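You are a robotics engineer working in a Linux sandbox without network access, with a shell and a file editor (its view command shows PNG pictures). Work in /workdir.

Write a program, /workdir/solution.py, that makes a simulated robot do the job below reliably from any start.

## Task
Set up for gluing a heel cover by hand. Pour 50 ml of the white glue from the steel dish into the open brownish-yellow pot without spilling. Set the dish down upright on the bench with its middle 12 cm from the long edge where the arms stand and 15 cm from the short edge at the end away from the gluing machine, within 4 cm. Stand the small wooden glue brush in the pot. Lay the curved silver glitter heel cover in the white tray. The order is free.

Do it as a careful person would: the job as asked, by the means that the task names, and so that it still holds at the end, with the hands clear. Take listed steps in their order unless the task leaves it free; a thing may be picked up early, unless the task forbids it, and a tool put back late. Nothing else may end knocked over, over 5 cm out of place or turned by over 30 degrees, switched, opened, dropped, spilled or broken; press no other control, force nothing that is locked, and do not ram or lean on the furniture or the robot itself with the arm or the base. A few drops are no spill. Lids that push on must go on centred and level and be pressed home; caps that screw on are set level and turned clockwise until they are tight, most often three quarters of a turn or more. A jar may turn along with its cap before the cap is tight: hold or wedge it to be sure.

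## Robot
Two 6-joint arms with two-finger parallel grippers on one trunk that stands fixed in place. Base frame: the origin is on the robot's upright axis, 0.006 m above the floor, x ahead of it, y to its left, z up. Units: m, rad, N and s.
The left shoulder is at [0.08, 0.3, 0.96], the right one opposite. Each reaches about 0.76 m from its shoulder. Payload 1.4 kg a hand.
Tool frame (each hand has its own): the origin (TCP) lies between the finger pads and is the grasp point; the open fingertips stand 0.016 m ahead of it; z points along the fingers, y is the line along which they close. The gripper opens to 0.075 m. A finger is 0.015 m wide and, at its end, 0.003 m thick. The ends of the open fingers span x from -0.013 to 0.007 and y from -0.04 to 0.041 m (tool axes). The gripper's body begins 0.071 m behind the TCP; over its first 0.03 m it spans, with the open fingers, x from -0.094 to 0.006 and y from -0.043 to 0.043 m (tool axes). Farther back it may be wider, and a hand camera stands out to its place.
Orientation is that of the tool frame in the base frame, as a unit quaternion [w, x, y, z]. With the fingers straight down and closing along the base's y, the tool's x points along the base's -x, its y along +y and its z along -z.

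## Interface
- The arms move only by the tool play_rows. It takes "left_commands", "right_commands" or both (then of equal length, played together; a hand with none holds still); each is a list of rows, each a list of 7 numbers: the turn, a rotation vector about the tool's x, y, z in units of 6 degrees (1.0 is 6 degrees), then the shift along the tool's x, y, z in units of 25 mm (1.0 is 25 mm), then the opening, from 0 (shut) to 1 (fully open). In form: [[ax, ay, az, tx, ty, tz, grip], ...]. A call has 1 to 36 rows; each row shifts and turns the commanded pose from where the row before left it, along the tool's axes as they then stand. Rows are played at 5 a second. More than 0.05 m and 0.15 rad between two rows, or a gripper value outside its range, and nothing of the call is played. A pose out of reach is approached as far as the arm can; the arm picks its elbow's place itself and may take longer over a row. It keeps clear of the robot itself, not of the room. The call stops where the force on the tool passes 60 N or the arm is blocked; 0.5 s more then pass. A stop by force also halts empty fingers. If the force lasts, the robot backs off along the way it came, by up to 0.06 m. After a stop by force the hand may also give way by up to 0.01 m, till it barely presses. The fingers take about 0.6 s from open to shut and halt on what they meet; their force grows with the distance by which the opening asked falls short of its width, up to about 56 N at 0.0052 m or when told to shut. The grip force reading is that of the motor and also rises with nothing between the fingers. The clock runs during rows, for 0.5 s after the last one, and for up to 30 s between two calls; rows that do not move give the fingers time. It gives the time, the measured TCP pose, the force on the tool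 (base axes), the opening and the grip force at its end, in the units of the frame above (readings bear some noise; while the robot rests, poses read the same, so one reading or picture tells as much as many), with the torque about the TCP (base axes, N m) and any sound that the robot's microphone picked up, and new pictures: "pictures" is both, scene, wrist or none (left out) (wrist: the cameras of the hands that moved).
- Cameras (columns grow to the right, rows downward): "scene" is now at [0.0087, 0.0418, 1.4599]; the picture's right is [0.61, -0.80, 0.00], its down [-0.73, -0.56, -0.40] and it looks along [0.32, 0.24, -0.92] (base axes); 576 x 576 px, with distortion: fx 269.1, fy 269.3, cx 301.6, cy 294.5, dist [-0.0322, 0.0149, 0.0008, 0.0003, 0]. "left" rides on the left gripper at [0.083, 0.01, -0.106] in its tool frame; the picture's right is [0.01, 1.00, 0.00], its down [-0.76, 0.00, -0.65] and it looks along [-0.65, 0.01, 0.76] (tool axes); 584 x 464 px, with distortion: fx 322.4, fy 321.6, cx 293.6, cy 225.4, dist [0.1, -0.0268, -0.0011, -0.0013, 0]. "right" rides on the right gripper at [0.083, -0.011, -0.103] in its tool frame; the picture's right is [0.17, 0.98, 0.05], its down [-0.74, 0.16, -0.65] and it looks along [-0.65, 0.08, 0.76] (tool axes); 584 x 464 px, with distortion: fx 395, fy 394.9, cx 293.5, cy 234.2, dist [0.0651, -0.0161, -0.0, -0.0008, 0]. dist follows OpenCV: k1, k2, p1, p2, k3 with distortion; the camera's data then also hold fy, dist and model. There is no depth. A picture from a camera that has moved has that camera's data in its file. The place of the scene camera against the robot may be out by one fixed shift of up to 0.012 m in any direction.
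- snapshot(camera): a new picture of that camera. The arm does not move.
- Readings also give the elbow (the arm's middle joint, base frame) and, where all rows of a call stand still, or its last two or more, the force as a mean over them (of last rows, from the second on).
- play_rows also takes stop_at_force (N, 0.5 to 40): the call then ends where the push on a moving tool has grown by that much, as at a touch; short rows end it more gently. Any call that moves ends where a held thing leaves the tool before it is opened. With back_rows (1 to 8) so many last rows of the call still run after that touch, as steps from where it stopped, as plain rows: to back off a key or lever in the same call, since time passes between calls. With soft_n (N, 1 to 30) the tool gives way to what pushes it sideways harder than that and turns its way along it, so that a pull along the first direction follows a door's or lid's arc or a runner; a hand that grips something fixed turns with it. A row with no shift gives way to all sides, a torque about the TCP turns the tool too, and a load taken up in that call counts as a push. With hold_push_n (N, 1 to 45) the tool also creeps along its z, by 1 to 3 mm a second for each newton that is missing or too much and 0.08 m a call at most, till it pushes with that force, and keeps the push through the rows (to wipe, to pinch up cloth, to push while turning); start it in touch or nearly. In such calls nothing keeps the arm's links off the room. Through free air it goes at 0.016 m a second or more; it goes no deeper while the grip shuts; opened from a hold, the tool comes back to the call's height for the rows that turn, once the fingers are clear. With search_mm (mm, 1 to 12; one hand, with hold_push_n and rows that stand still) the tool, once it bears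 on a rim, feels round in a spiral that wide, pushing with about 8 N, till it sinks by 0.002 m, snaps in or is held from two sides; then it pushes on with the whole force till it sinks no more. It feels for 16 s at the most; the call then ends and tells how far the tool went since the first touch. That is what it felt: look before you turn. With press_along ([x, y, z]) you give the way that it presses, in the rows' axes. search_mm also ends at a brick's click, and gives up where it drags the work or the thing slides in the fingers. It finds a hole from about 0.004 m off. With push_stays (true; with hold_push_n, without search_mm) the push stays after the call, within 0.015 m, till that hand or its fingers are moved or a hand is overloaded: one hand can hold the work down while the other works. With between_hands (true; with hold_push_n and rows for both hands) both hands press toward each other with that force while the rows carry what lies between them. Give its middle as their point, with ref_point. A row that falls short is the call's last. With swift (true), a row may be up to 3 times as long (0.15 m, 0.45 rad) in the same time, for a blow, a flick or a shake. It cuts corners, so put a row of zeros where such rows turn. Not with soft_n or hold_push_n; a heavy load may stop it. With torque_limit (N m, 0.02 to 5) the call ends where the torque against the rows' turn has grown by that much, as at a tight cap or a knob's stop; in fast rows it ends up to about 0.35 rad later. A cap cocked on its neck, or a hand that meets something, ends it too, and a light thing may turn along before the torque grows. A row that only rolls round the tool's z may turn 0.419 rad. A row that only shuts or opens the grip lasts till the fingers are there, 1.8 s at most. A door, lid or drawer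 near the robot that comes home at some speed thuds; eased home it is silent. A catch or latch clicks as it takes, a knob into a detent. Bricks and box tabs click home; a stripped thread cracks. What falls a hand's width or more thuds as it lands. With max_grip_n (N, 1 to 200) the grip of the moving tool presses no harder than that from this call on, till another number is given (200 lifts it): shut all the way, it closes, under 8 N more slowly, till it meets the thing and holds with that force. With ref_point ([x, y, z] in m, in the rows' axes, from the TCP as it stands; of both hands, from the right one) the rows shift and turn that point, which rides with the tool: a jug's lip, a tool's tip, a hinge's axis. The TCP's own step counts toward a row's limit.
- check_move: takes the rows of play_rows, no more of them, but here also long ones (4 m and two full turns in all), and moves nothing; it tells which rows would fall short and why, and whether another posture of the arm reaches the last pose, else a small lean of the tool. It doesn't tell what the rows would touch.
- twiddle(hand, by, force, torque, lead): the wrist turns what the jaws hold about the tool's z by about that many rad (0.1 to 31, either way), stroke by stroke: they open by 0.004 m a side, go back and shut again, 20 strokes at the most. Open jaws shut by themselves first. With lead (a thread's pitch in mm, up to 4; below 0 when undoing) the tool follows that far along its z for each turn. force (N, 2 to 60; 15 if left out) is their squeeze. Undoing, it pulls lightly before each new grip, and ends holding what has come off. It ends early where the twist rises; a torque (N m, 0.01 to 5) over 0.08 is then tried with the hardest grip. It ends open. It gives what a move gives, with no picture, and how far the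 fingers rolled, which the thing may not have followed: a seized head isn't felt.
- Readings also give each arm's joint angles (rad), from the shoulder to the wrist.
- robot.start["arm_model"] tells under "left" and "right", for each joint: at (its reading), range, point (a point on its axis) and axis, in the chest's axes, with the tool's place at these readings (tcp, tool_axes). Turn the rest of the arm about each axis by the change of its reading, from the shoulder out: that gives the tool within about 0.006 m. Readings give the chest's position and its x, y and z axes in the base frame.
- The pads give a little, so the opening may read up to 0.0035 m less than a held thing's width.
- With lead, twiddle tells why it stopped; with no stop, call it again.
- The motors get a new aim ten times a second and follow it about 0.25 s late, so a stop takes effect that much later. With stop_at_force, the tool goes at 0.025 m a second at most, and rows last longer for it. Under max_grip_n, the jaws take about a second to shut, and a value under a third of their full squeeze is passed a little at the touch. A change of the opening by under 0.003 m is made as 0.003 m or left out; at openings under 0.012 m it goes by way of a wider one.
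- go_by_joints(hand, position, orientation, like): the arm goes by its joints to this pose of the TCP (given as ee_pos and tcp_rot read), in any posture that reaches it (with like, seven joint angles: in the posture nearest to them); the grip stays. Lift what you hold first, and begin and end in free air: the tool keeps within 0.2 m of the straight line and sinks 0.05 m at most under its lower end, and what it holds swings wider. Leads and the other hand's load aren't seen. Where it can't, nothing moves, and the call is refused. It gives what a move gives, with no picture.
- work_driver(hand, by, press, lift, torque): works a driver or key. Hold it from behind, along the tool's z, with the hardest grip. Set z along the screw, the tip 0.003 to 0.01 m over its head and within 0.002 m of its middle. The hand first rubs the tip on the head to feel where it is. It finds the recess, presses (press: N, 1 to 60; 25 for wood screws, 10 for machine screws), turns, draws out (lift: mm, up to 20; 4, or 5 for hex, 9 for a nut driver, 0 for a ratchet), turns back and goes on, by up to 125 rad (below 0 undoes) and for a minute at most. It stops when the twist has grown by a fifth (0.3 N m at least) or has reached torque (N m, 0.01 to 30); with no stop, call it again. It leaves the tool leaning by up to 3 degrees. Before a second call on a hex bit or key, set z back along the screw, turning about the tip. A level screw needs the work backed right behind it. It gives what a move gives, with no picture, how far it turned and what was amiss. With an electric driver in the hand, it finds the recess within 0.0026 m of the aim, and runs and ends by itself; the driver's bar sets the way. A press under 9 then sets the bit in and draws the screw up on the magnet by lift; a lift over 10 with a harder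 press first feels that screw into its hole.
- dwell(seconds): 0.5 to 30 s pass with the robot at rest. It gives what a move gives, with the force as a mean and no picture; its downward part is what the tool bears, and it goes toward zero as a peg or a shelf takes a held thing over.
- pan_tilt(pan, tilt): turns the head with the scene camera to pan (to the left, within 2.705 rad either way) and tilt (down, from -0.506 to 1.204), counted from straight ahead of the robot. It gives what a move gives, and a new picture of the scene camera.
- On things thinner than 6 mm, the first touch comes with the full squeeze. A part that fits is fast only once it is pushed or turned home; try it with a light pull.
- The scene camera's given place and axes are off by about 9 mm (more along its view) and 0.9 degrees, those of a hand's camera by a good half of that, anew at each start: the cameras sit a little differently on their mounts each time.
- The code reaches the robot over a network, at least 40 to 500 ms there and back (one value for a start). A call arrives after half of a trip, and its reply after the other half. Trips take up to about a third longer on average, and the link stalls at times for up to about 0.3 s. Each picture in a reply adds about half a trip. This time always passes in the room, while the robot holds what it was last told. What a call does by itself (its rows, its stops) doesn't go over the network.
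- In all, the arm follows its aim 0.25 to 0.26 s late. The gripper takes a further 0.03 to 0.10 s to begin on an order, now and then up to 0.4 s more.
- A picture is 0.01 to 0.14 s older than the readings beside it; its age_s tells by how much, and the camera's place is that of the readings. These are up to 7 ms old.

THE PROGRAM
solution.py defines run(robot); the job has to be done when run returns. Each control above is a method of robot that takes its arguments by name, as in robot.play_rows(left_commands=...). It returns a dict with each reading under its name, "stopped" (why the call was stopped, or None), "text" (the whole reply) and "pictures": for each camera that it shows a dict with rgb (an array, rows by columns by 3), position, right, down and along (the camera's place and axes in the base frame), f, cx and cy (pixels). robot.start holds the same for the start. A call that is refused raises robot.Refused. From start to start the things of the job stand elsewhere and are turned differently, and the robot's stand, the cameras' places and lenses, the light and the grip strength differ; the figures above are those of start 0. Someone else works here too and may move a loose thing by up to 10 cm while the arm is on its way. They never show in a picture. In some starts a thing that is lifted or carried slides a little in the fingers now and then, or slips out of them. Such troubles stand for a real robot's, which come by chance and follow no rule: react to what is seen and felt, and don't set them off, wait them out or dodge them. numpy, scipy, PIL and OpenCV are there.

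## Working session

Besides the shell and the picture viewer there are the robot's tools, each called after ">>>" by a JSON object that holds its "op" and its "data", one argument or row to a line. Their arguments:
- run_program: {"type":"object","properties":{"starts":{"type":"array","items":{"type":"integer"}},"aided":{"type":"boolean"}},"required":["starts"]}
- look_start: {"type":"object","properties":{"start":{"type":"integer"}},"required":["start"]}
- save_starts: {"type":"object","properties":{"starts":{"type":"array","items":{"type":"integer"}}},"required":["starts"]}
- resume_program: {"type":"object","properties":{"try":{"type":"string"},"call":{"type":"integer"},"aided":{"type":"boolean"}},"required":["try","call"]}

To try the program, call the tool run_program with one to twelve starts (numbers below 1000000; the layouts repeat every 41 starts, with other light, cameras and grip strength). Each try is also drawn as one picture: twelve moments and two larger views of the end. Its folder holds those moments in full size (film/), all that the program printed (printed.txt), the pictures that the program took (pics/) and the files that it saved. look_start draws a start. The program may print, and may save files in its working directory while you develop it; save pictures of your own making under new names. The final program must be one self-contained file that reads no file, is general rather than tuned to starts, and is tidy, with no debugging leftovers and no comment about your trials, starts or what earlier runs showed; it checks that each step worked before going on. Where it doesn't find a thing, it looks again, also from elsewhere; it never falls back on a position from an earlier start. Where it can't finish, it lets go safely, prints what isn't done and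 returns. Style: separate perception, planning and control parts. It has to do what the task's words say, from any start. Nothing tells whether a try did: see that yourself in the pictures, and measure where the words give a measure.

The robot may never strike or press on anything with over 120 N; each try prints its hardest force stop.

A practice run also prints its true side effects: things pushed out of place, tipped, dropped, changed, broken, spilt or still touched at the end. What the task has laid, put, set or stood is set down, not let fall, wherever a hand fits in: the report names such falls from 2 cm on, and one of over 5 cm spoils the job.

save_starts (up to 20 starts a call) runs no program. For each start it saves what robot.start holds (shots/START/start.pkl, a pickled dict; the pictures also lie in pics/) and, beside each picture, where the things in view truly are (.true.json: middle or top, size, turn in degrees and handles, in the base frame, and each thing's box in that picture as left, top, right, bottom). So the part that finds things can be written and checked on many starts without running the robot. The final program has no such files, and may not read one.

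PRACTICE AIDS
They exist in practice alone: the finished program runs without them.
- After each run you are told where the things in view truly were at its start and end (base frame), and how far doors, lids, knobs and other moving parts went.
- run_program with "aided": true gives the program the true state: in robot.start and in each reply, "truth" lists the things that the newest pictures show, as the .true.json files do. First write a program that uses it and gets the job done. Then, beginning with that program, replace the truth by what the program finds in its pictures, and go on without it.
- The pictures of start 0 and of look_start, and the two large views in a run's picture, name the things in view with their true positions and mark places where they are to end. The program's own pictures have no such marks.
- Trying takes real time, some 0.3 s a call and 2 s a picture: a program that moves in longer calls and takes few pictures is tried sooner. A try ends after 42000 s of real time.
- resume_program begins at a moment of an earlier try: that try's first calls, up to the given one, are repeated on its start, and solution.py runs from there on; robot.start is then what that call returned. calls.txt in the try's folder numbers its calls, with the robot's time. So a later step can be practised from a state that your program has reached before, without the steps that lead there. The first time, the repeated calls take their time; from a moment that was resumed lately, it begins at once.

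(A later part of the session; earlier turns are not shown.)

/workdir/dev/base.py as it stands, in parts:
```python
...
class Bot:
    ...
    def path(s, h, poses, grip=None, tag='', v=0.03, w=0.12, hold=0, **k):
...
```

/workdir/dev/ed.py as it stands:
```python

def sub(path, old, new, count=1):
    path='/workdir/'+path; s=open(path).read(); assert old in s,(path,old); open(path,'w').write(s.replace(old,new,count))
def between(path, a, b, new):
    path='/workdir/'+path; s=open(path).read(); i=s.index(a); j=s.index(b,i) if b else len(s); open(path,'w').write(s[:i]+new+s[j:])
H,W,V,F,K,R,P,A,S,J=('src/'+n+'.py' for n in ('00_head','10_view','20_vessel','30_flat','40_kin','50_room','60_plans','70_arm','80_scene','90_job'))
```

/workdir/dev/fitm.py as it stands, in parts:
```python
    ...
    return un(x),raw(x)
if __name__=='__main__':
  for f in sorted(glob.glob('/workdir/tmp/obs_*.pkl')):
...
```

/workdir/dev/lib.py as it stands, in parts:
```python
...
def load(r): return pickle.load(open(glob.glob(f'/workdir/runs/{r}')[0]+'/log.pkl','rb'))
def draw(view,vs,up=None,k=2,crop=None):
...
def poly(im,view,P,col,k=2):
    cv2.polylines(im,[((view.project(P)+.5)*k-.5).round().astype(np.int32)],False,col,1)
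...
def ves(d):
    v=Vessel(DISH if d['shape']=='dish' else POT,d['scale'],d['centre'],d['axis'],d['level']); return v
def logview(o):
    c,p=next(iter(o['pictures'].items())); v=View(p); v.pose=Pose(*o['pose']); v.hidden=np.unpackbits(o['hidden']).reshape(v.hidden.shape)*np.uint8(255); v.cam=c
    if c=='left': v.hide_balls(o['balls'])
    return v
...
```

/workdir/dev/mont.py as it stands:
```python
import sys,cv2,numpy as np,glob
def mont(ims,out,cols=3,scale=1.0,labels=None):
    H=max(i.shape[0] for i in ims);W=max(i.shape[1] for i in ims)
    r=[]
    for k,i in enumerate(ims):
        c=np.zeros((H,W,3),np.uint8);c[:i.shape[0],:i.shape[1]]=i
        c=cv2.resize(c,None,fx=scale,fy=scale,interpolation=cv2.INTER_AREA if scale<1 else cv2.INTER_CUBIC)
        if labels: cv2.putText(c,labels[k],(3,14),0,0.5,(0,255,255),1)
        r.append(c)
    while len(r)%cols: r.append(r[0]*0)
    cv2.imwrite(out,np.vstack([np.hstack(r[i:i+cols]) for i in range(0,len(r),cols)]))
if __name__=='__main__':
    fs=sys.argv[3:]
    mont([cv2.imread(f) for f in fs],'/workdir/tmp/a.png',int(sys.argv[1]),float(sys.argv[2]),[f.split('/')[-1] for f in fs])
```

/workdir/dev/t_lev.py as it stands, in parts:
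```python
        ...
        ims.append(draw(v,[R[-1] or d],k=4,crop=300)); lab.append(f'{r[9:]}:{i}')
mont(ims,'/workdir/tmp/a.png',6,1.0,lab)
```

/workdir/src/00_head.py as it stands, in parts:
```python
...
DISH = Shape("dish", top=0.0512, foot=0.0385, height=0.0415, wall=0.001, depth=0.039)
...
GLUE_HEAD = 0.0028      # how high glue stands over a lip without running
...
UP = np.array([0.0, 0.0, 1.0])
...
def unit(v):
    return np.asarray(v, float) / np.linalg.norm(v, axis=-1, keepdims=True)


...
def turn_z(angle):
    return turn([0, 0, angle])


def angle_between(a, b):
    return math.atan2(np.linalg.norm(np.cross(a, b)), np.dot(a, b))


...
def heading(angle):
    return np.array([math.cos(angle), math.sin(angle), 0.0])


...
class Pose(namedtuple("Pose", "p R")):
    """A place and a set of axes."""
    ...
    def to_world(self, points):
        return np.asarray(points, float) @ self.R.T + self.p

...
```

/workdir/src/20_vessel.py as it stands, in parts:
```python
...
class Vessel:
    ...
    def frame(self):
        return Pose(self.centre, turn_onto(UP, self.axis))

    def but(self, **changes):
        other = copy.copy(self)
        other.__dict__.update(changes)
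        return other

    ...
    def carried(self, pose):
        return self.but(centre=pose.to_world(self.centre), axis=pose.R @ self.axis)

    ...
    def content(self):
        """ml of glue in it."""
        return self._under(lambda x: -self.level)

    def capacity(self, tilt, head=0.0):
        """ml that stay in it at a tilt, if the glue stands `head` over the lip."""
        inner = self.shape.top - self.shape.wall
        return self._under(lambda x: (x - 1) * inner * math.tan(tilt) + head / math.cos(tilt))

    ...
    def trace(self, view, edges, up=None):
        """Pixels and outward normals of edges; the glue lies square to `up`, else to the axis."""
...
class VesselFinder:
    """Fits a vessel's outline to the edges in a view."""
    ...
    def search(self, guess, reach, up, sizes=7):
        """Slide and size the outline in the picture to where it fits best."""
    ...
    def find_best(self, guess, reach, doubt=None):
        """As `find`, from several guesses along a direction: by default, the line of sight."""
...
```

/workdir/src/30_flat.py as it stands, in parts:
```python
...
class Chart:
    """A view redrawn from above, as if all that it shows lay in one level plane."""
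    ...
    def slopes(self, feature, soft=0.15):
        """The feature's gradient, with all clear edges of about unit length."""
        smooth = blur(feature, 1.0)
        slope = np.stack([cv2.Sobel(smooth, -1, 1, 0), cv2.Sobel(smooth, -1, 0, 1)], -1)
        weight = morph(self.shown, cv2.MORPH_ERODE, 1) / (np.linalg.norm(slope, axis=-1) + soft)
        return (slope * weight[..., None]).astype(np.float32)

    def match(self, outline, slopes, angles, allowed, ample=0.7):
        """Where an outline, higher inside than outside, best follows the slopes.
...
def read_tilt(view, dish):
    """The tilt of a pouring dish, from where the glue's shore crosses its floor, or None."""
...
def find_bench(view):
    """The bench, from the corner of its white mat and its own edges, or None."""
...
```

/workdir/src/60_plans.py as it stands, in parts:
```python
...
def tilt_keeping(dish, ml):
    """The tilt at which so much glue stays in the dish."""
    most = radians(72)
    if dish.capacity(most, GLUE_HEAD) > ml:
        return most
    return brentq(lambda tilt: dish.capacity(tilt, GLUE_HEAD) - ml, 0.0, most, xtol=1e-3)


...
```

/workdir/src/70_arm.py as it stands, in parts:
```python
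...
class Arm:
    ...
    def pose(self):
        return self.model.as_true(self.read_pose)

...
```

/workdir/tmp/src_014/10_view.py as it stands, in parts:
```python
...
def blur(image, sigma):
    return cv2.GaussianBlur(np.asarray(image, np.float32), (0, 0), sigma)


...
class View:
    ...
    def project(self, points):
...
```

```bash
cd /workdir && cat src/40_kin.py && cat dev/lib.py dev/t_tilt.py dev/t_plan.py
```

```text
# =============================================================================
# Planning
# =============================================================================
class Kinematics:
    """Closed-form kinematics of one arm.

    Its angles are: swing, shoulder, elbow, wrist pitch, wrist yaw and roll.
    """

    def __init__(self, model, chest):
        used = [0, 1, 3, 4, 5, 6]
        point = np.array(model["point"])[used] + chest
        axis = np.array(model["axis"])[used]
        tool = Pose(np.array(model["tcp"]) + chest, np.array(model["tool_axes"]).T)
        wrist = point[4] + axis[4] * ((point[5] - point[4]) @ axis[4])
        self.base = np.r_[point[0, :2], point[1, 2]]
        self.lengths = [apart(point[0], point[1]), np.linalg.norm(point[2] - point[1]),
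                        np.linalg.norm(point[3] - point[2]), np.linalg.norm(wrist - point[3])]
        self.wrist = tool.to_local(wrist)
        now = self.angles(tool)
        link = turn_z(now[0]) @ turn_y(now[1:4].sum())
        own_axes = [UP, link[:, 1], link[:, 1], link[:, 1], link[:, 0], tool.R[:, 2]]
        sign = np.sign((axis * own_axes).sum(1))
        room = np.array(model["range"])[used] - np.array(model["at"])[used, None]
        self.low, self.high = np.sort(now[:, None] + sign[:, None] * room, axis=1).T
        self.low[2] = 0.2       # the elbow stays bent

    def angles(self, tool):
        offset, upper, fore, link = self.lengths
        x, y, z = tool.p + tool.R @ self.wrist - self.base
        swing = math.atan2(y, x)
        axes = turn_z(-swing) @ tool.R
        pitch = math.atan2(axes[0, 2], axes[2, 2]) % (2 * math.pi)
        out, rise = math.hypot(x, y) - offset - link * math.sin(pitch), z - link * math.cos(pitch)
        cosine = (out * out + rise * rise - upper ** 2 - fore ** 2) / (2 * upper * fore)
        if abs(cosine) > 1:
            return None
        elbow = math.acos(cosine)
        shoulder = math.atan2(out, rise) - math.atan2(fore * math.sin(elbow), upper + fore * cosine)
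        return np.array([swing, shoulder, elbow, pitch - shoulder - elbow,
                         -math.asin(min(1.0, max(-1.0, axes[1, 2]))), math.atan2(axes[1, 0], axes[1, 1])])

    def joints(self, angles):
        """Where the shoulder, the elbow and the two wrist joints are."""
        slopes = np.r_[math.pi / 2, np.cumsum(angles[1:4])]
        out, rise = np.cumsum(self.lengths * np.sin(slopes)), np.cumsum(self.lengths * np.cos(slopes))
        return self.base + out[:, None] * heading(angles[0]) + rise[:, None] * UP

    def tool(self, angles):
        axes = turn_z(angles[0]) @ turn_y(angles[1:4].sum()) @ turn_x(angles[4]) @ turn_z(angles[5])
        return Pose(self.joints(angles)[-1] - axes @ self.wrist, axes)

    def slack(self, tool):
        """How far (rad) the joint nearest its end is from it; below 0 if out of reach."""
        angles = self.angles(tool)
        return -1.0 if angles is None else min((angles - self.low).min(), (self.high - angles).min())


class ArmModel:
    """An arm's reach and bulk, and what has been learnt about the errors of its readings."""

    # Sections of a finger: z, x from, x to, thickness.
    FINGER = np.array([(0.016, -0.001, 0.007, 0.003), (-0.010, -0.016, 0.003, 0.012),
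                       (-0.040, -0.042, -0.004, 0.028), (-0.071, -0.075, -0.011, 0.044)])

    def __init__(self, kinematics, camera):
        self.kinematics = kinematics
        self.mount = camera.pose            # the hand camera in the tool's frame, as given
        top = camera.rays([camera.lens[0, 2], 12])[0]
        self.sight_limit = math.atan2(-top[0], top[2])      # the picture's top, from the tool's z
        self.camera_shift = np.zeros(3)     # the error of that place
        self.droop = np.zeros(3)            # read against true orientation, in the arm's plane
        self.offset = np.zeros(3)           # true against read position

    def error(self, tool):
        swing = bearing(tool.to_world(self.kinematics.wrist) - self.kinematics.base)
        return turn(turn_z(swing) @ self.droop)

    def as_read(self, tool):
        return Pose(tool.p - self.offset, self.error(tool.shifted(-self.offset)) @ tool.R)

    def as_true(self, tool):
        return Pose(tool.p + self.offset, self.error(tool).T @ tool.R)

    def learn_upright(self, tool, seen_up):
        """Correct the droop from how a plumb line appears with the tool at this pose."""
        swing = bearing(tool.to_world(self.kinematics.wrist) - self.kinematics.base)
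        self.droop = self.droop + turn_z(-swing) @ turn_vector(turn_onto(UP, seen_up))

    def camera(self, tool):
        return tool @ self.mount.shifted(self.camera_shift)

    def slack(self, tool):
        return self.kinematics.slack(self.as_read(tool))

    def outward(self, point):
        return bearing(point - self.kinematics.base)

    def hand_hulls(self, opening, margin=0.002):
        """Convex parts that cover the fingers and the gripper's body (tool axes)."""
        hulls = [np.array(list(itertools.product((-0.094, 0.012), (-0.09, 0.09), (-0.064, -0.10))))]
        for side in (-1, 1):
            for pair in zip(self.FINGER, self.FINGER[1:]):
                hulls.append(np.array([(x, side * (opening / 2 + y), z + margin) for z, a, b, thick in pair
                                       for x in (a - margin, b + margin) for y in (-margin, thick + margin)]))
        return hulls

    def hand_balls(self, opening):
        """Balls (x, y, z, radius in tool axes) that cover the hand but for the fingers' ends."""
        balls = [(-0.044, 0, -0.125, 0.036), (*(self.mount.p - self.mount.R[:, 2] * 0.01), 0.026),
                 (0.035, 0, -0.105, 0.018)]
        for side in (-1, 1):
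            balls += [(-0.014, side * (opening / 2 + 0.008), -0.026, 0.014),
                      (-0.032, side * (opening / 2 + 0.018), -0.055, 0.023)]
            balls += [(x, side * 0.028, -0.087, 0.021) for x in (-0.078, -0.044, -0.010)]
        return np.array(balls)

    def balls(self, tool, opening):
        """Balls that cover the hand and the arm (base frame)."""
        hand = self.hand_balls(opening)
        hand[:, :3] = tool.to_world(hand[:, :3])
        angles = self.kinematics.angles(self.as_read(tool))
        if angles is None:
            return hand
        shoulder, elbow, pitch, wrist = self.kinematics.joints(angles)
        arm = np.vstack([np.linspace(shoulder, elbow, 6)[3:], np.linspace(elbow, pitch, 6)[1:], [wrist]])
        return np.vstack([hand, np.c_[arm, np.full(len(arm), 0.048)]])


import glob,pickle,json,sys,time
import numpy as np
np.set_printoptions(precision=4, suppress=True, linewidth=170)
for f in sorted(glob.glob('/workdir/src/[0-9]*.py')): exec(compile(open(f).read(),f,'exec'))
from mont import mont
def toolpose(o,h):
    l=o.get('last',o); q=l[h+'_tcp_rot']
    return Pose(np.array(l[h+'_ee_pos']),Rotation.from_quat([*q[1:],q[0]]).as_matrix())
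def truth(s): return {t['name']:t for t in json.load(open(f'/workdir/shots/{s%41}/pics/000_scene.true.json'))['things']}
def load(r): return pickle.load(open(glob.glob(f'/workdir/runs/{r}')[0]+'/log.pkl','rb'))
def draw(view,vs,up=None,k=2,crop=None):
    im=cv2.resize(view.rgb[...,::-1],None,fx=k,fy=k,interpolation=cv2.INTER_CUBIC); P=[]
    for v in vs:
        if v is None: continue
        e=v.edges(view.pose.p); px,n=v.trace(view,e,up); P.append(px)
        for p,kk in zip(px[::2],e[::2,0]): cv2.circle(im,tuple(((p+.5)*k-.5).round().astype(int)),1,[(0,255,0),(255,255,0),(255,0,0),(255,0,255),(0,0,255)][int(kk)],-1)
    if crop and P:
        P=np.vstack(P); c=(P.min(0)+P.max(0))/2*k; w=int(np.ptp(P,axis=0).max()*k*1.2); im=cv2.resize(cv2.getRectSubPix(im,(w,w),tuple(map(float,c.round()))),(crop,crop),interpolation=cv2.INTER_AREA)
    elif crop: im=cv2.resize(im,(crop,crop),interpolation=cv2.INTER_AREA)
    return im
def true_bench(s):
    b=truth(s)['bench back strip']; u=-heading(radians(b['yaw']))
    return Bench(Pose(np.array(b['top'])+u*b['size'][0]*(.5+.05/1.32)-np.cross(UP,u)*(b['size'][1]/2+.017),np.c_[u,np.cross(UP,u),UP]),b['size'][0]/1.32)
def poly(im,view,P,col,k=2):
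    cv2.polylines(im,[((view.project(P)+.5)*k-.5).round().astype(np.int32)],False,col,1)
def outl(im,view,pat,pose,s,col=(0,255,0),k=2): poly(im,view,pose.to_world(np.c_[np.array(pat.outline)*s,np.zeros(len(pat.outline))]),col,k)
def true_places(s,T=None):
    T=T or truth(s); b=true_bench(s); P={}
    for sh,nm in ((DISH,'steel glue dish'),(POT,'yellow glue pot')): P[sh]=Vessel(sh,b.scale,np.r_[T[nm]['centre'][:2],b.z+sh.height*b.scale],level=.022 if sh is DISH else None)
    for pat,nm in ((BRUSH,'glue brush'),(TRAY,'white work tray')): P[pat]=Pose(np.r_[T[nm]['centre'][:2],b.z+pat.height*b.scale],turn_z(radians(T[nm]['yaw'])))
    c=T['long glitter heel cover']; oc=np.array(c['own_corners']); P[COVER]=Pose(np.r_[c['centre'][:2],b.z+.001],turn_z(bearing(oc[2]-oc[1])))
    return b,P
def ves(d):
    v=Vessel(DISH if d['shape']=='dish' else POT,d['scale'],d['centre'],d['axis'],d['level']); return v
def logview(o):
    c,p=next(iter(o['pictures'].items())); v=View(p); v.pose=Pose(*o['pose']); v.hidden=np.unpackbits(o['hidden']).reshape(v.hidden.shape)*np.uint8(255); v.cam=c
    if c=='left': v.hide_balls(o['balls'])
    return v
def mm(v): return (np.asarray(v)*1000).round(1)
import os; exec(os.environ.get('SET',''))
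from lib import *
import re,lib
fe=lib.find_edge; C=[]
def spy(*a): C.append(fe(*a)); return C[-1]
lib.find_edge=spy
for r in sys.argv[1:]:
    L=load(r); T=open(f'/workdir/runs/{r}/trace.txt').read().split('\n'); out=[]
    for l in T:
        if 'aim off' in l and 'tilt [0.' not in l:
            i=int(l[1:4]); o=L[i][1]; v=logview(o); d=ves(o['in_hand']).carried(Pose(*o['tools']['right'])).but(level=None); F=VesselFinder(v)
            f=F.find(d,.03); C.clear(); t=f and read_tilt(v,f.but(axis=d.axis))
            out.append(f'{np.degrees(angle_between(d.axis,UP)):.1f}/{t and np.degrees(t-angle_between(d.axis,UP)).round(1)}({C and max(C)[0].round(2):.2f})')
        if 'note dish' in l: lev=float(re.search(r'lev ([\d.]+)',l)[1])
        if 'poured stock' in l and out:
            d=d.but(level=lev/1e3); print(r,*out,'-> by level',np.degrees(tilt_keeping(d,d.content())-angle_between(d.axis,UP)).round(1)); out=[]
from lib import *
from t_park import Fake
from multiprocessing import Pool
what=sys.argv[1]; seed=int(sys.argv[2]) if len(sys.argv)>2 else None
import os; exec(os.environ.get('SET',''))
deg=lambda a:int(round(np.degrees(a)))
def one(s):
    r=Fake(pickle.load(open(f'../shots/{s}/start.pkl','rb'))); link=Link(r); h=Arm(link,'right').model; l=Arm(link,'left').model
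    b,P=true_places(s); t0=time.process_time(); k=None
    if seed:
        rng=np.random.default_rng(seed*100+s)
        k={'cover':[COVER,TRAY],'brush':[BRUSH,POT],'dish':[DISH,POT]}[what][rng.integers(2)]
        rad={DISH:.055,POT:.04,BRUSH:.05,TRAY:.08,COVER:.05}
        for _ in range(200):
            d=heading(rng.uniform(0,7))*rng.uniform(.05,.1); q=P[k].p+d; y=b.frame.to_local(q)[1]
            if .05<y<.21 and all(apart(q,P[n].p)>rad[k]+rad[n]+.005 for n in P if n!=k): P[k]=P[k].shifted(d); break
    rest={m:m.balls(plan_rest(m),.075) for m in (h,l)}
    lean=lambda p:deg(angle_between(p.R[:,2],-UP))
    if what=='cover':
        out=[]
        for m,o in ((l,h),(h,l)):
            room=Room(b,P,rest[o]); p=plan_cover(m,room,P[COVER],P[TRAY])
            if p: c,t=plan_laying(m,room,P[TRAY],p.flip,p.pitch); lk=plan_look(m,room,P[TRAY].p,.09,.34)
            out.append(p and f'{p.cost:.2f} pitch {deg(p.pitch)} {deg(math.asin(-t.R[2,0]))} lean {deg(math.asin(t.R[2,1]))} gap {mm(room.clearance(m.balls(t,laying_opening(t))))} z {mm(t.to_world(FOLD_POINT)[2]-b.z):.0f}')
        if not any(out): out='NONE',P[TRAY].p,P[COVER].p
    else:
        w=plan_watch(l,Room(b,P,rest[h]),P[POT]); lb=l.balls(w,.075); eye=l.camera(w).p
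        if what=='brush':
            P[DISH]=P[DISH].but(centre=b.goal+UP*P[DISH].height); br=P.pop(BRUSH)
            room=Room(b,P,rest[l]); p=plan_brush(h,room,br,P[POT]); out=p and f'{p.cost:.2f} {lean(p.grasp)} {"STOP" if p.stopover else ""}' or 'NONE'
            if p and p.stopover: br=p.stopover@p.grasp.inverse()@br; p=plan_brush(h,room,br,P[POT])
            if p:
                ih=p.grasp.inverse()@br; rel=plan_standing(h,room,P[POT],ih)[1]; ab=rel.raised(.085*b.scale+.025); up=lifted(h,room,p.grasp,BRUSH_LIFT)
                try:
                    ld=brush_load(ih,b.scale); gl=plan_glance(h,room,ab,ld); out+=f' hold {mm(-ih.to_local([0,0,.016])[0]-.0575*b.scale)} glance {gl.gap(ab)[0]:.2f}'
                    rt=plan_route(h,room,up,gl,.006,ld); out+=f' gap {min(free_gap(h,room,q,.006,ld) for q in rt):.3f}'; plan_route(h,room,gl,ab,.006,ld)
                except Trouble as e: out+=f' TROUBLE {e}'
        else:
            d=P.pop(DISH); room=Room(b,P,lb); use=lambda ih:plan_pour(h,room,ih,P[POT],radians(58),eye); p=plan_dish(h,room,d,use); p=p and namedtuple('D','cost grasp pour')(*p,use(d.carried(p[1].inverse())))
            out=f"eye {np.linalg.norm(eye-P[POT].p):.2f} {90-deg(angle_between(eye-P[POT].p,UP))} {deg(bearing(eye-P[POT].p))} goal {apart(b.goal,h.kinematics.base):.2f} "
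            if p:
                ih=d.carried(p.grasp.inverse()); c,dn=plan_set_down(h,room,ih,p.grasp,b.goal)
                out+=f"cost {p.cost:.2f} lean {lean(p.grasp)} side {deg(bearing(p.grasp.p-d.p))} pour {p.pour.cost:.2f} {deg(p.pour.bearing)} aside {deg(angle_between(p.pour.lip,ih.p-WALL_POINT))} off {apart(ih.carried(dn).p,b.goal):.2f}"
            else: out+='NONE'
    return f'{s} {k and k.name or ""} {out} {time.process_time()-t0:.1f}s'
with Pool(2) as p: print('\n'.join(p.map(one,range(40))))
```

```bash
cd /workdir/dev && cat > v_pour.py <<'E'
from lib import *
ims=[]
for r in sys.argv[1:]:
    L=load(r); T=open(f'/workdir/runs/{r}/trace.txt').read().split('\n')
    ii=[int(l[1:4]) for l in T if 'aim off' in l]
    for i in [ii[1],ii[2],ii[-3],ii[-1]]:
        o=L[i][1]; v=logview(o); d=ves(o['in_hand']).carried(Pose(*o['tools']['right']))
        c=v.project(d.p-UP*.02); im=cv2.getRectSubPix(v.rgb[...,::-1].copy(),(190,190),tuple(map(float,c.round())))
        im=cv2.resize(im,None,fx=2,fy=2,interpolation=cv2.INTER_CUBIC); cv2.putText(im,f'{r[4:]}:{i}',(4,14),0,.5,(0,0,255),1); ims.append(im)
cv2.imwrite('/workdir/tmp/a.png',np.vstack([np.hstack(ims[k:k+4]) for k in range(0,len(ims),4)]))
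E
OMP_NUM_THREADS=1 python v_pour.py 019_start29 019_start16 019_start7 019_start44
```

```text
(no output)
```

View /workdir/tmp/a.png

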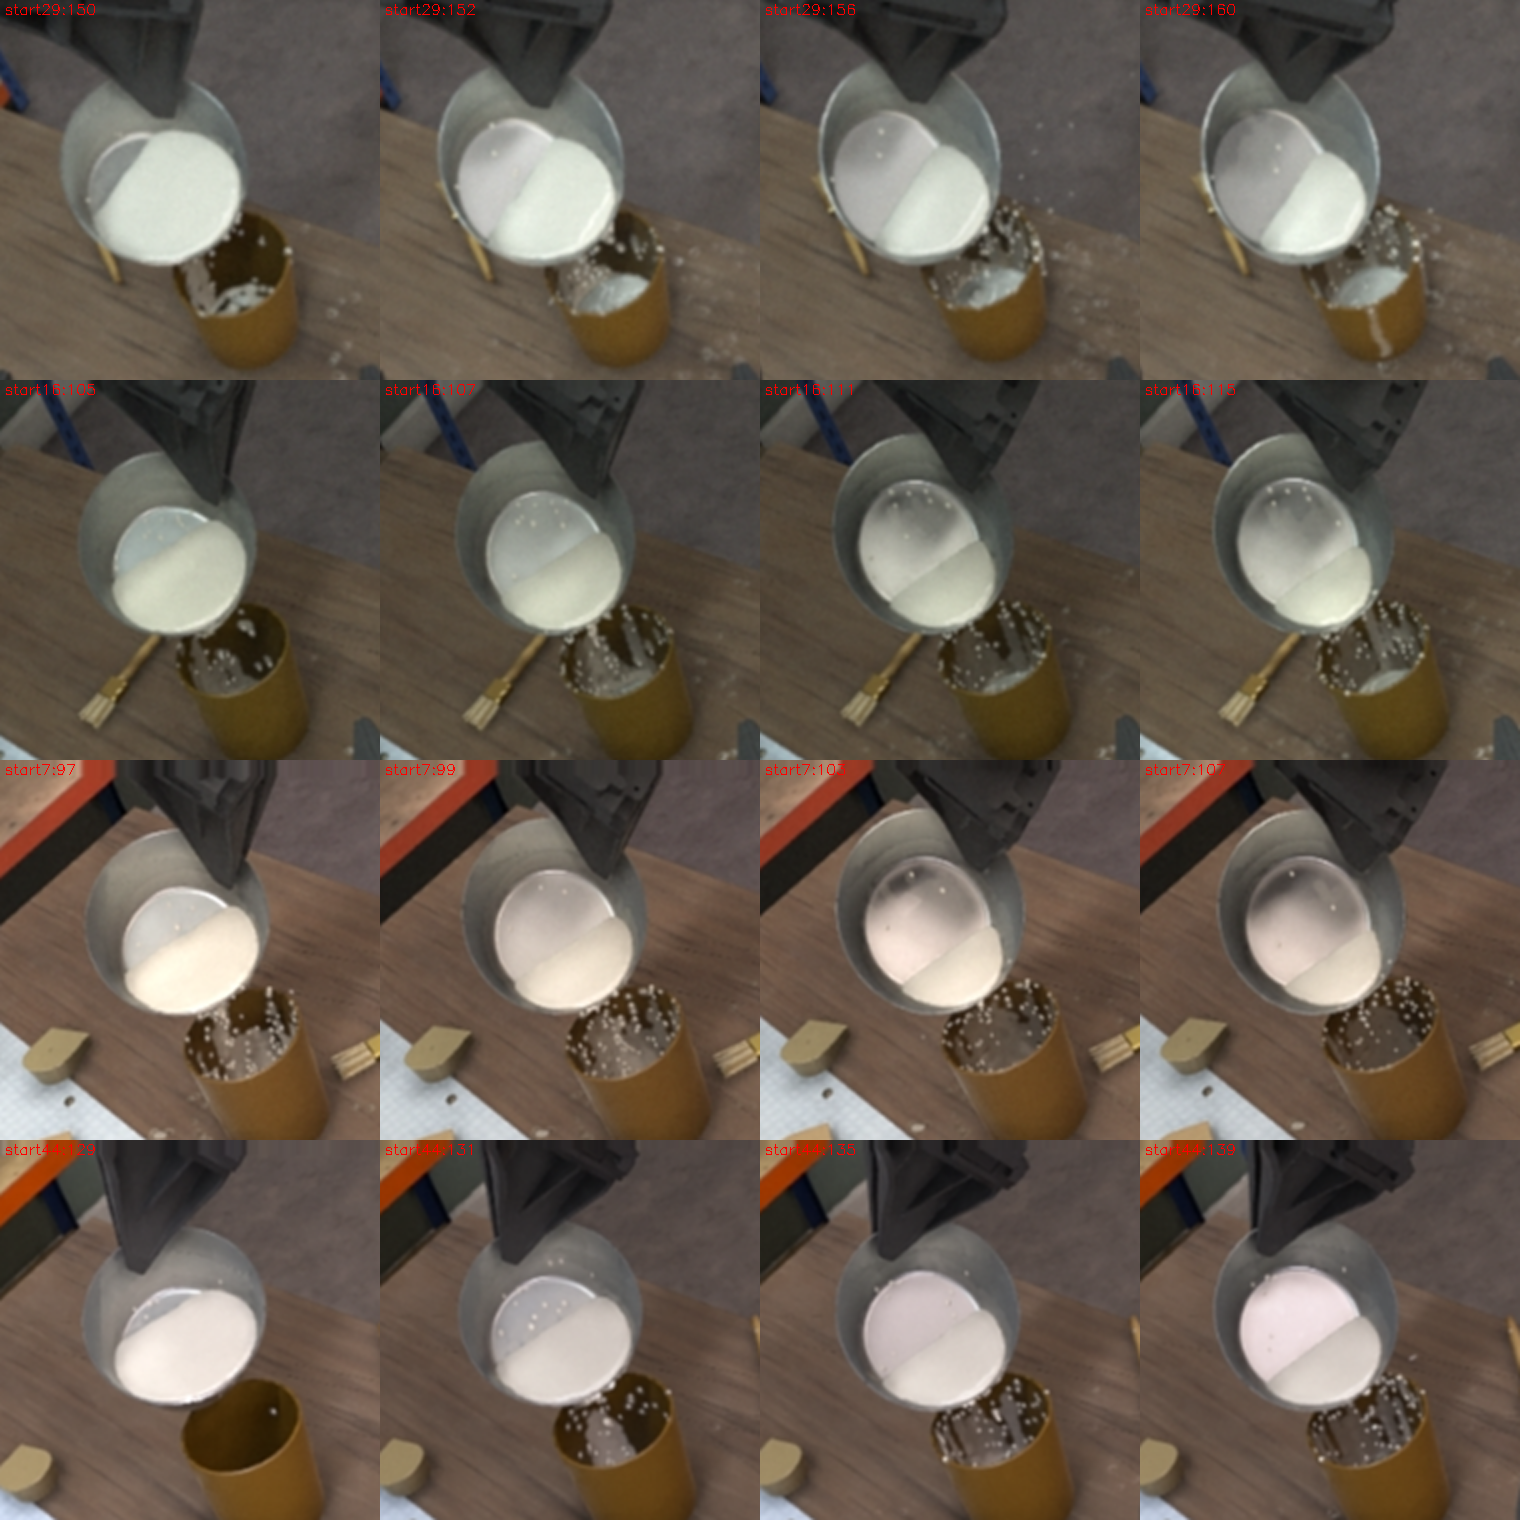

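```bash
cd /workdir/dev && cat > v_gauge.py <<'E'
from lib import *
import lib
fe=lib.find_edge; C=[]
def spy(*a): C.append((*fe(*a),a[0])); return C[-1][:2]
lib.find_edge=spy
ims=[]
for r in sys.argv[1:]:
    L=load(r); T=open(f'/workdir/runs/{r}/trace.txt').read().split('\n')
    ii=[int(l[1:4]) for l in T if 'aim off' in l]
    for i in ii[-6:]:
        o=L[i][1]; v=logview(o); d=ves(o['in_hand']).carried(Pose(*o['tools']['right'])).but(level=None)
        f=VesselFinder(v).find_best(d,.04); C.clear(); t=read_tilt(v,f.but(axis=d.axis)); k=int(np.argmax([c[0] for c in C])); cl,at,ch=C[k]
        im=draw(v,[f],k=2); poly(im,v,ch.frame.to_world([[at,-.02,0],[at,.02,0]]),(0,0,255)); poly(im,v,ch.frame.to_world(np.array([heading(a) for a in np.radians(np.arange(90,271,10))])*DISH.foot*d.scale),(255,0,0))
        c=v.project(f.p-UP*.01)*2; im=cv2.getRectSubPix(im,(260,260),tuple(map(float,c.round())))
        cv2.putText(im,f'{r[9:]}:{i} k{np.degrees(angle_between(d.axis,UP)):.1f} f{np.degrees(angle_between(f.axis,UP)):.1f} r{np.degrees(t or 0):.1f} s{k-3} c{cl:.2f}',(2,12),0,.4,(0,255,255),1); ims.append(im)
cv2.imwrite('/workdir/tmp/a.png',np.vstack([np.hstack(ims[k:k+6]) for k in range(0,len(ims),6)]))
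E
OMP_NUM_THREADS=1 python v_gauge.py 019_start29 019_start16 019_start7 019_start44; ls ../runs
```

```text
003_start28
004_start28
005_start0
005_start21
005_start9
006_start28
007_start1
007_start26
008_start2
008_start5
009_start0
009_start22
009_start6
010_start22
011_start22
012_start22
013_start0
013_start6
014_start12
014_start25
014_start3
014_start7
015_start3
016_start10
016_start19
016_start25
016_start44
017_start29
018_start16
018_start29
018_start44
018_start7
019_start16
019_start29
019_start44
019_start7
```

View /workdir/tmp/a.png

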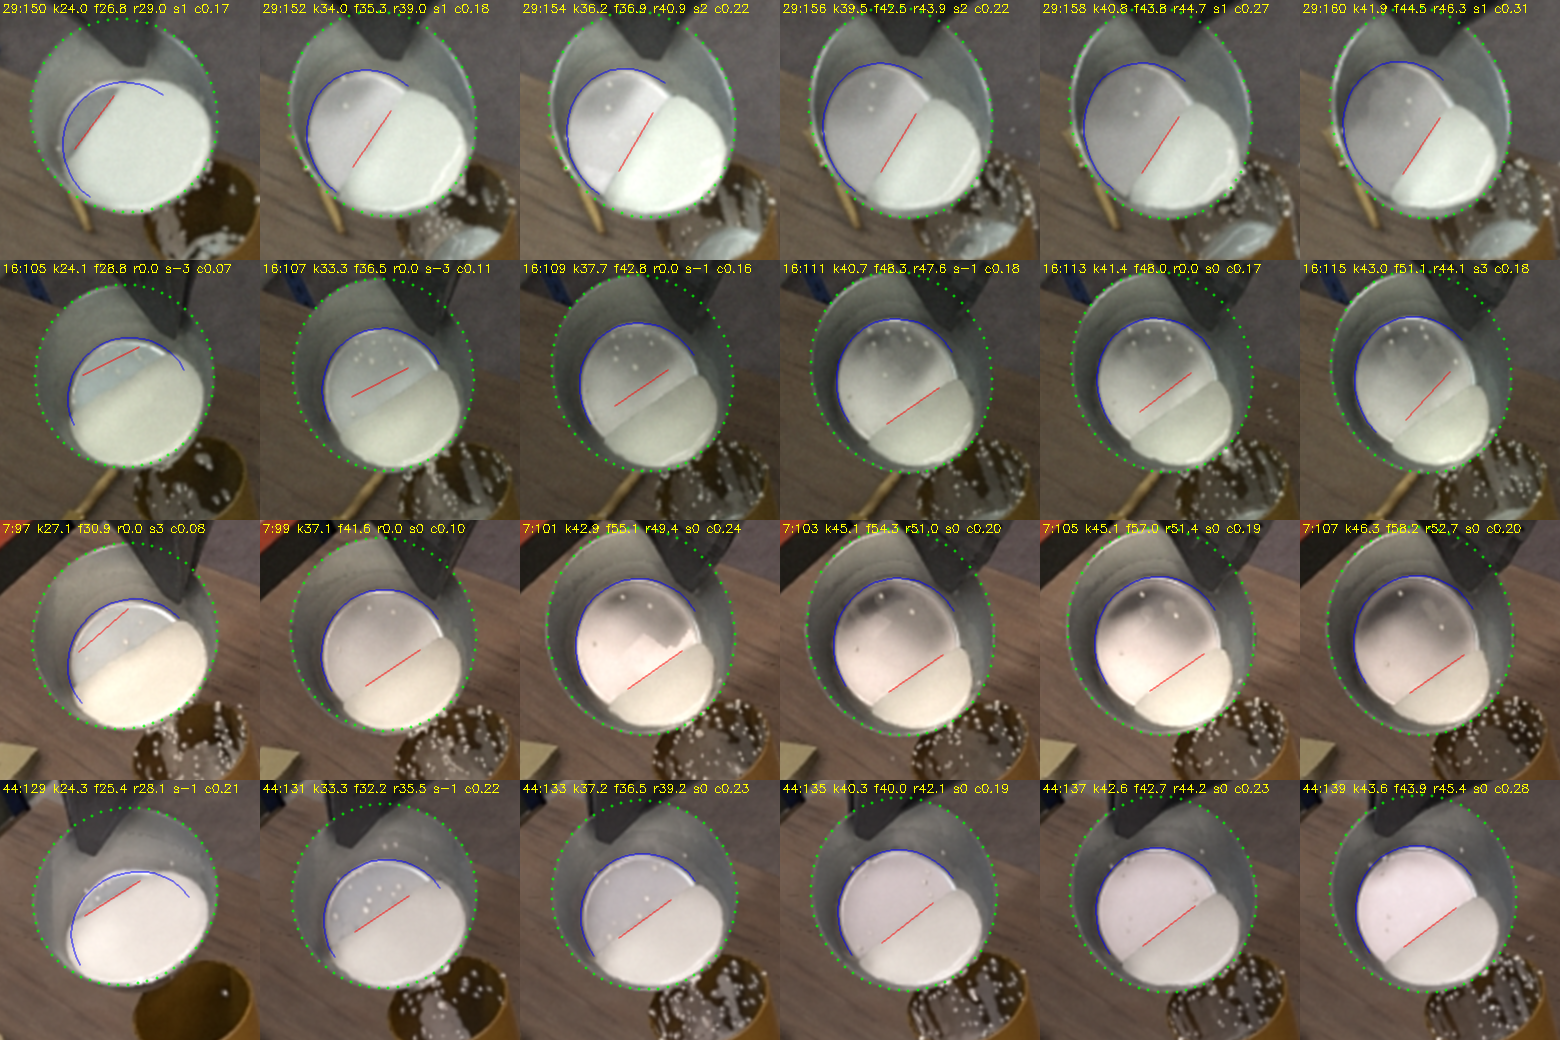

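```bash
cd /workdir/dev && cat > v_prof.py <<'E'
from lib import *
import lib, os
def gather(runs):
    out=[]
    for r in runs:
        p=f'/workdir/tmp/g_{r}.pkl'
        if not os.path.exists(p):
            L=load(r); T=open(f'/workdir/runs/{r}/trace.txt').read().split('\n'); rows=[]
            for i in [int(l[1:4]) for l in T if 'aim off' in l and 'tilt [0.' not in l]:
                o=L[i][1]; v=logview(o); d=ves(o['in_hand']).carried(Pose(*o['tools']['right'])).but(level=None)
                f=VesselFinder(v).find_best(d,.04)
                if f: rows.append((r,i,{k:o[k] for k in ('pictures','pose','hidden','balls','places')},dict(d.__dict__,shape='dish'),dict(f.__dict__,shape='dish')))
            pickle.dump(rows,open(p,'wb'))
        out+=[(r,i,logview(o),ves(d),ves(f)) for r,i,o,d,f in pickle.load(open(p,'rb'))]
    return out
if __name__=='__main__':
    fe=lib.find_edge; C=[]
    def spy(*a): C.append((*fe(*a),a[0])); return C[-1][:2]
    lib.find_edge=spy
    ims=[]
    for r,i,v,d,f in gather(sys.argv[1:]):
        C.clear(); read_tilt(v,f.but(axis=d.axis)); ch=Chart(v,C[3][2].frame,(-.04,.04),(-.025,.025),.0004)
        t=ch.tone-np.median(ch.tone,axis=(0,1)); im=np.vstack([np.clip(128+t[...,k]*g,0,255) for k,g in ((0,250),(1,1500),(2,1500))]).astype(np.uint8)
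        im=cv2.resize(im,None,fx=.75,fy=.6); im=cv2.cvtColor(im,cv2.COLOR_GRAY2BGR); cv2.putText(im,f'{r[1:3]}{r[8:]}:{i}',(2,12),0,.4,(0,0,255),1); ims.append(im)
    while len(ims)%10: ims.append(ims[0]*0)
    cv2.imwrite('/workdir/tmp/a.png',np.vstack([np.hstack(ims[k:k+10]) for k in range(0,len(ims),10)]))
E
OMP_NUM_THREADS=1 python v_prof.py 019_start29 019_start16 019_start7 019_start44 018_start16 018_start44 018_start7 016_start10 016_start19 016_start25
```

```text
(no output)
```

View /workdir/tmp/a.png

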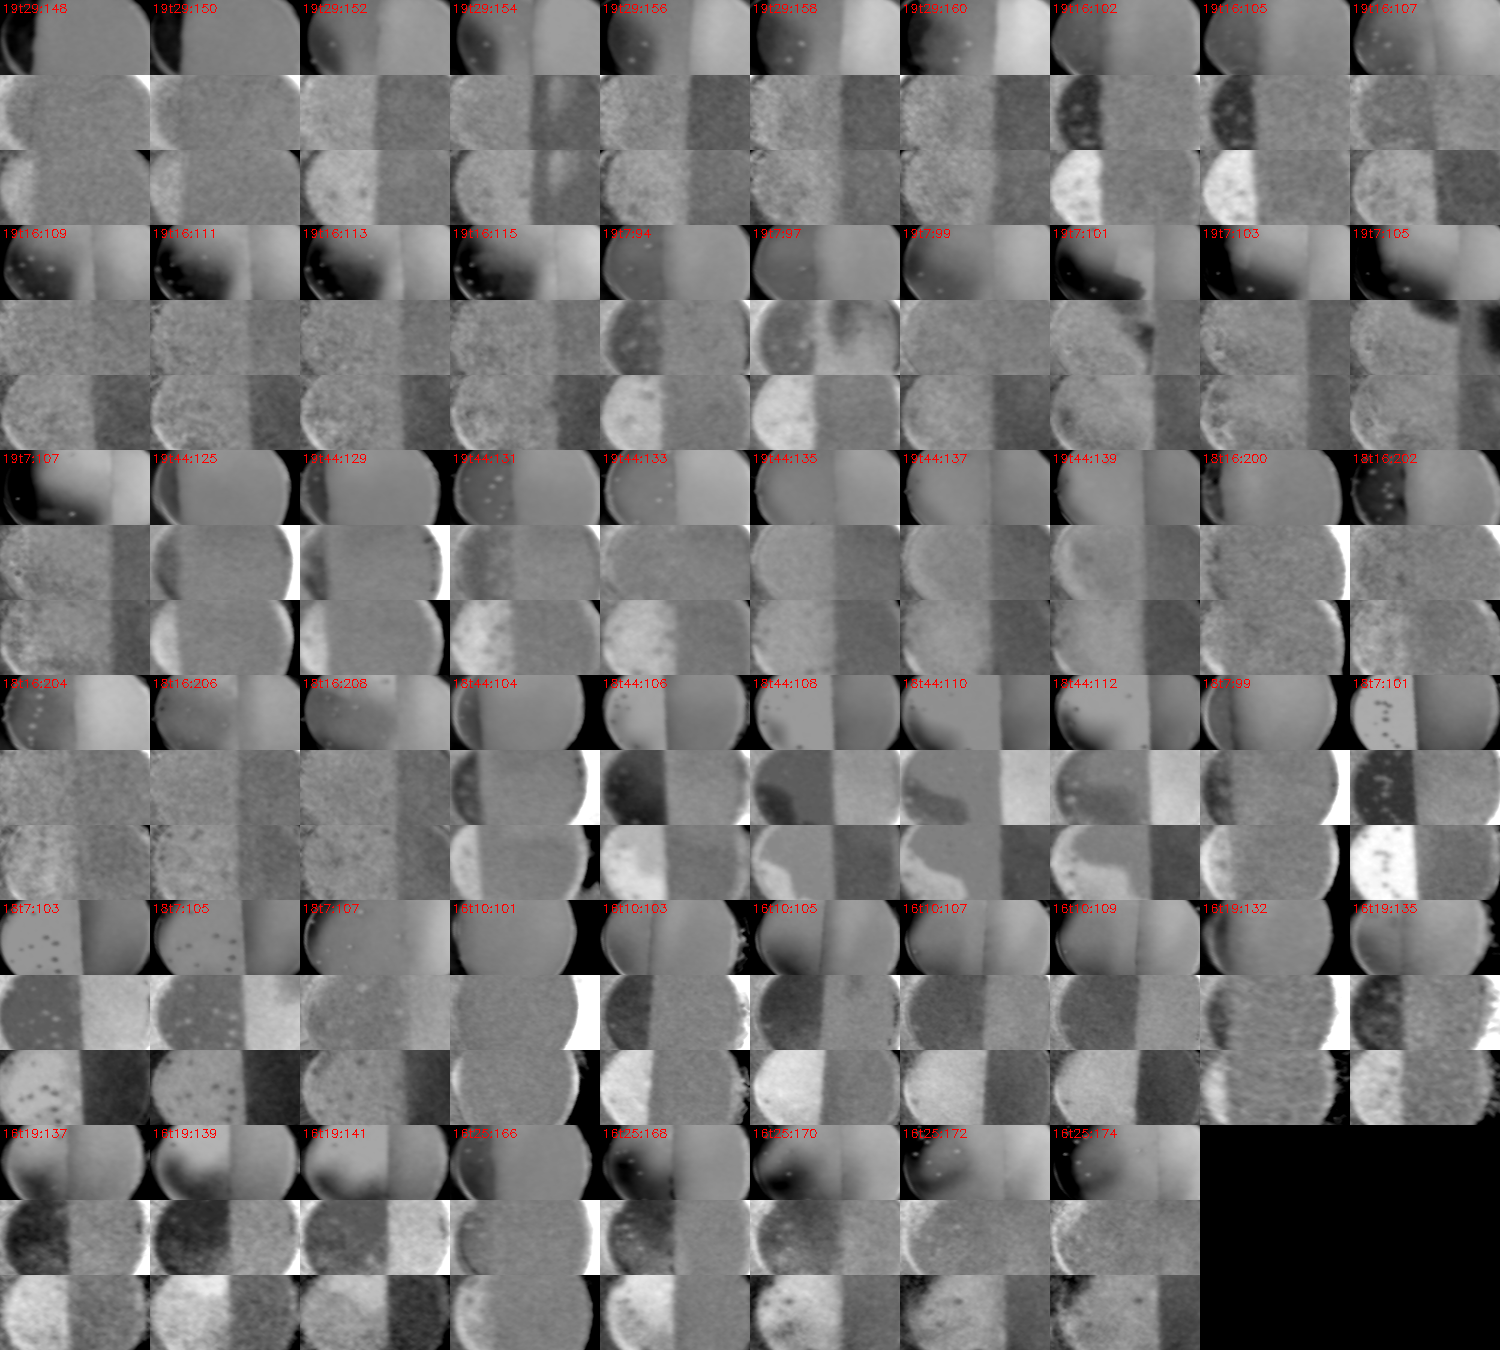

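```bash
cd /workdir/dev && python - <<'E'
from ed import *
between(F,'def read_tilt(view, dish):','def find_bench(view):','''def find_shore(view, floor):
    """How clearly and where, along the x axis of a dish's floor, bluish steel gives way to glue."""
    chart = Chart(view, floor, (-0.027, 0.031), (-0.018, 0.018), 0.0005)
    blue = cv2.blur(chart.tone[..., 2], (5, 9))
    step = np.median(blue[:, :-8] - blue[:, 8:], axis=0)
    peak = slice(max(step.argmax() - 4, 0), step.argmax() + 5)
    return step.max(), np.average(chart.x[0, 4:-4][peak], weights=step[peak] ** 4 + 1e-18)


def read_tilt(view, dish):
    """The tilt of a pouring dish, from where the glue's shore crosses its floor, or None."""
    down = unit(np.cross(np.cross(UP, dish.axis), dish.axis))
    floor = Pose(dish.p - dish.axis * DISH.depth * dish.scale, np.c_[down, np.cross(dish.axis, down), dish.axis])
    chart = Chart(view, floor, (-0.055, 0.055), (-0.055, 0.055), 0.0008)
    bare = np.array([heading(a)[:2] for a in np.radians(np.arange(90, 271, 10))]) * DISH.foot * dish.scale
    found = chart.match(bare, chart.slopes(chart.tone[..., 0], 0.5), [0], np.hypot(chart.x, chart.y) < 0.012)
    clear, at = max(find_shore(view, Pose(found.pose.p, floor.R @ turn_z(skew))) for skew in np.arange(-4, 5) * 0.05)
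    if found.score < 0.45 or clear < 0.008:
        return None
    return math.atan2(DISH.depth, DISH.top - DISH.wall - 0.7 * GLUE_HEAD - at / found.size / dish.scale)


''')
E
grep -n "def between" -A8 ed.py
cat > t_tilt.py <<'E'
from v_prof import *
import re
fs=lib.find_shore; C=[]; M=[]
def spy(*a): C.append(fs(*a)); return C[-1]
lib.find_shore=spy
m0=Chart.match
def m1(*a,**k): M.append(m0(*a,**k)); return M[-1]
Chart.match=m1
for r in sys.argv[1:]:
    out=[]
    for _,i,v,d,f in gather([r]):
        C.clear(); t=read_tilt(v,f.but(axis=d.axis))
        out.append(f'{np.degrees(angle_between(d.axis,UP)):.1f}/{t and np.degrees(t-angle_between(d.axis,UP)).round(1)}({max(C)[0]*1000:.0f} {M[-1].size:.2f} {M[-1].score:.2f})')
    lev=None
    for l in open(f'/workdir/runs/{r}/trace.txt'):
        if 'note dish' in l: lev=float(re.search(r'lev ([\d.]+)',l)[1])
        if 'poured stock' in l and int(l[1:4])>i: break
    d=d.but(level=lev/1e3); print(r[1:],*out[-6:],'-> lev',np.degrees(tilt_keeping(d,d.content())-angle_between(d.axis,UP)).round(1),f'ml {d.content():.1f} gauge {t and d.capacity(t,GLUE_HEAD):.1f}')
E
OMP_NUM_THREADS=1 python t_tilt.py 019_start29 019_start16 019_start7 019_start44 018_start16 018_start44 018_start7 016_start10 016_start19 016_start25
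```

```text
4:def between(path, a, b, new):
5-    path='/workdir/'+path; s=open(path).read(); i=s.index(a); j=s.index(b,i) if b else len(s); open(path,'w').write(s[:i]+new+s[j:])
6-H,W,V,F,K,R,P,A,S,J=('src/'+n+'.py' for n in ('00_head','10_view','20_vessel','30_flat','40_kin','50_room','60_plans','70_arm','80_scene','90_job'))
19_start29 24.0/5.2(15 1.08 0.57) 34.0/5.5(25 0.97 0.59) 36.2/4.8(28 0.98 0.61) 39.5/4.4(17 0.97 0.55) 40.8/4.0(15 0.98 0.53) 41.9/4.1(18 0.97 0.48) -> lev 5.0 ml 30.4 gauge 32.1
19_start16 24.1/9.2(42 0.97 0.58) 33.3/8.9(38 0.98 0.65) 37.7/7.3(23 1.00 0.66) 40.7/7.1(25 1.00 0.70) 41.4/7.7(19 1.00 0.70) 43.0/9.3(22 1.00 0.69) -> lev 8.5 ml 23.6 gauge 22.3
19_start7 27.1/8.7(30 0.96 0.63) 37.1/7.7(22 0.99 0.67) 42.9/6.7(30 1.00 0.68) 45.1/6.3(18 1.00 0.65) 45.1/6.3(19 1.00 0.68) 46.3/7.1(22 0.99 0.68) -> lev 8.0 ml 20.7 gauge 22.1
19_start44 24.3/4.4(19 1.04 0.52) 33.3/1.9(17 0.99 0.62) 37.2/1.9(18 0.98 0.66) 40.3/1.7(19 0.98 0.70) 42.6/2.0(19 0.98 0.71) 43.6/1.7(25 0.98 0.72) -> lev 1.7 ml 35.1 gauge 35.0
18_start16 23.8/None(6 1.04 0.49) 33.4/-0.0(13 1.03 0.65) 38.4/0.6(16 1.00 0.64) 43.0/0.0(20 1.00 0.68) 47.1/-0.3(14 0.99 0.68) -> lev 0.5 ml 30.2 gauge 31.7
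18_start44 25.2/3.4(27 1.02 0.51) 34.6/1.4(38 0.98 0.68) 39.7/2.1(28 0.97 0.72) 44.6/3.6(27 1.05 0.68) 45.5/3.0(29 0.98 0.72) -> lev 2.7 ml 29.3 gauge 28.7
18_start7 27.4/1.5(18 1.01 0.56) 39.8/-3.7(67 0.99 0.70) 46.4/-5.4(52 1.00 0.63) 48.3/-2.5(43 0.98 0.62) 53.1/-2.4(24 0.97 0.61) -> lev -1.9 ml 25.1 gauge 26.0
16_start10 23.2/None(147 1.03 0.41) 34.7/-2.3(47 1.02 0.65) 39.5/-1.5(52 0.98 0.70) 43.7/-1.5(46 0.99 0.69) 43.7/-0.7(57 0.98 0.70) -> lev -1.2 ml 38.5 gauge 37.4
16_start19 23.9/None(23 0.97 0.44) 32.3/0.5(31 1.02 0.62) 35.0/1.7(40 0.98 0.66) 39.0/1.5(37 0.98 0.69) 41.8/1.3(49 0.99 0.69) -> lev -0.0 ml 44.5 gauge 41.2
16_start25 26.4/2.4(14 1.00 0.49) 35.5/2.8(40 0.97 0.63) 41.7/2.7(38 0.98 0.62) 46.6/3.6(26 0.99 0.58) 47.8/4.0(37 0.99 0.60) -> lev 1.0 ml 29.7 gauge 24.4
```

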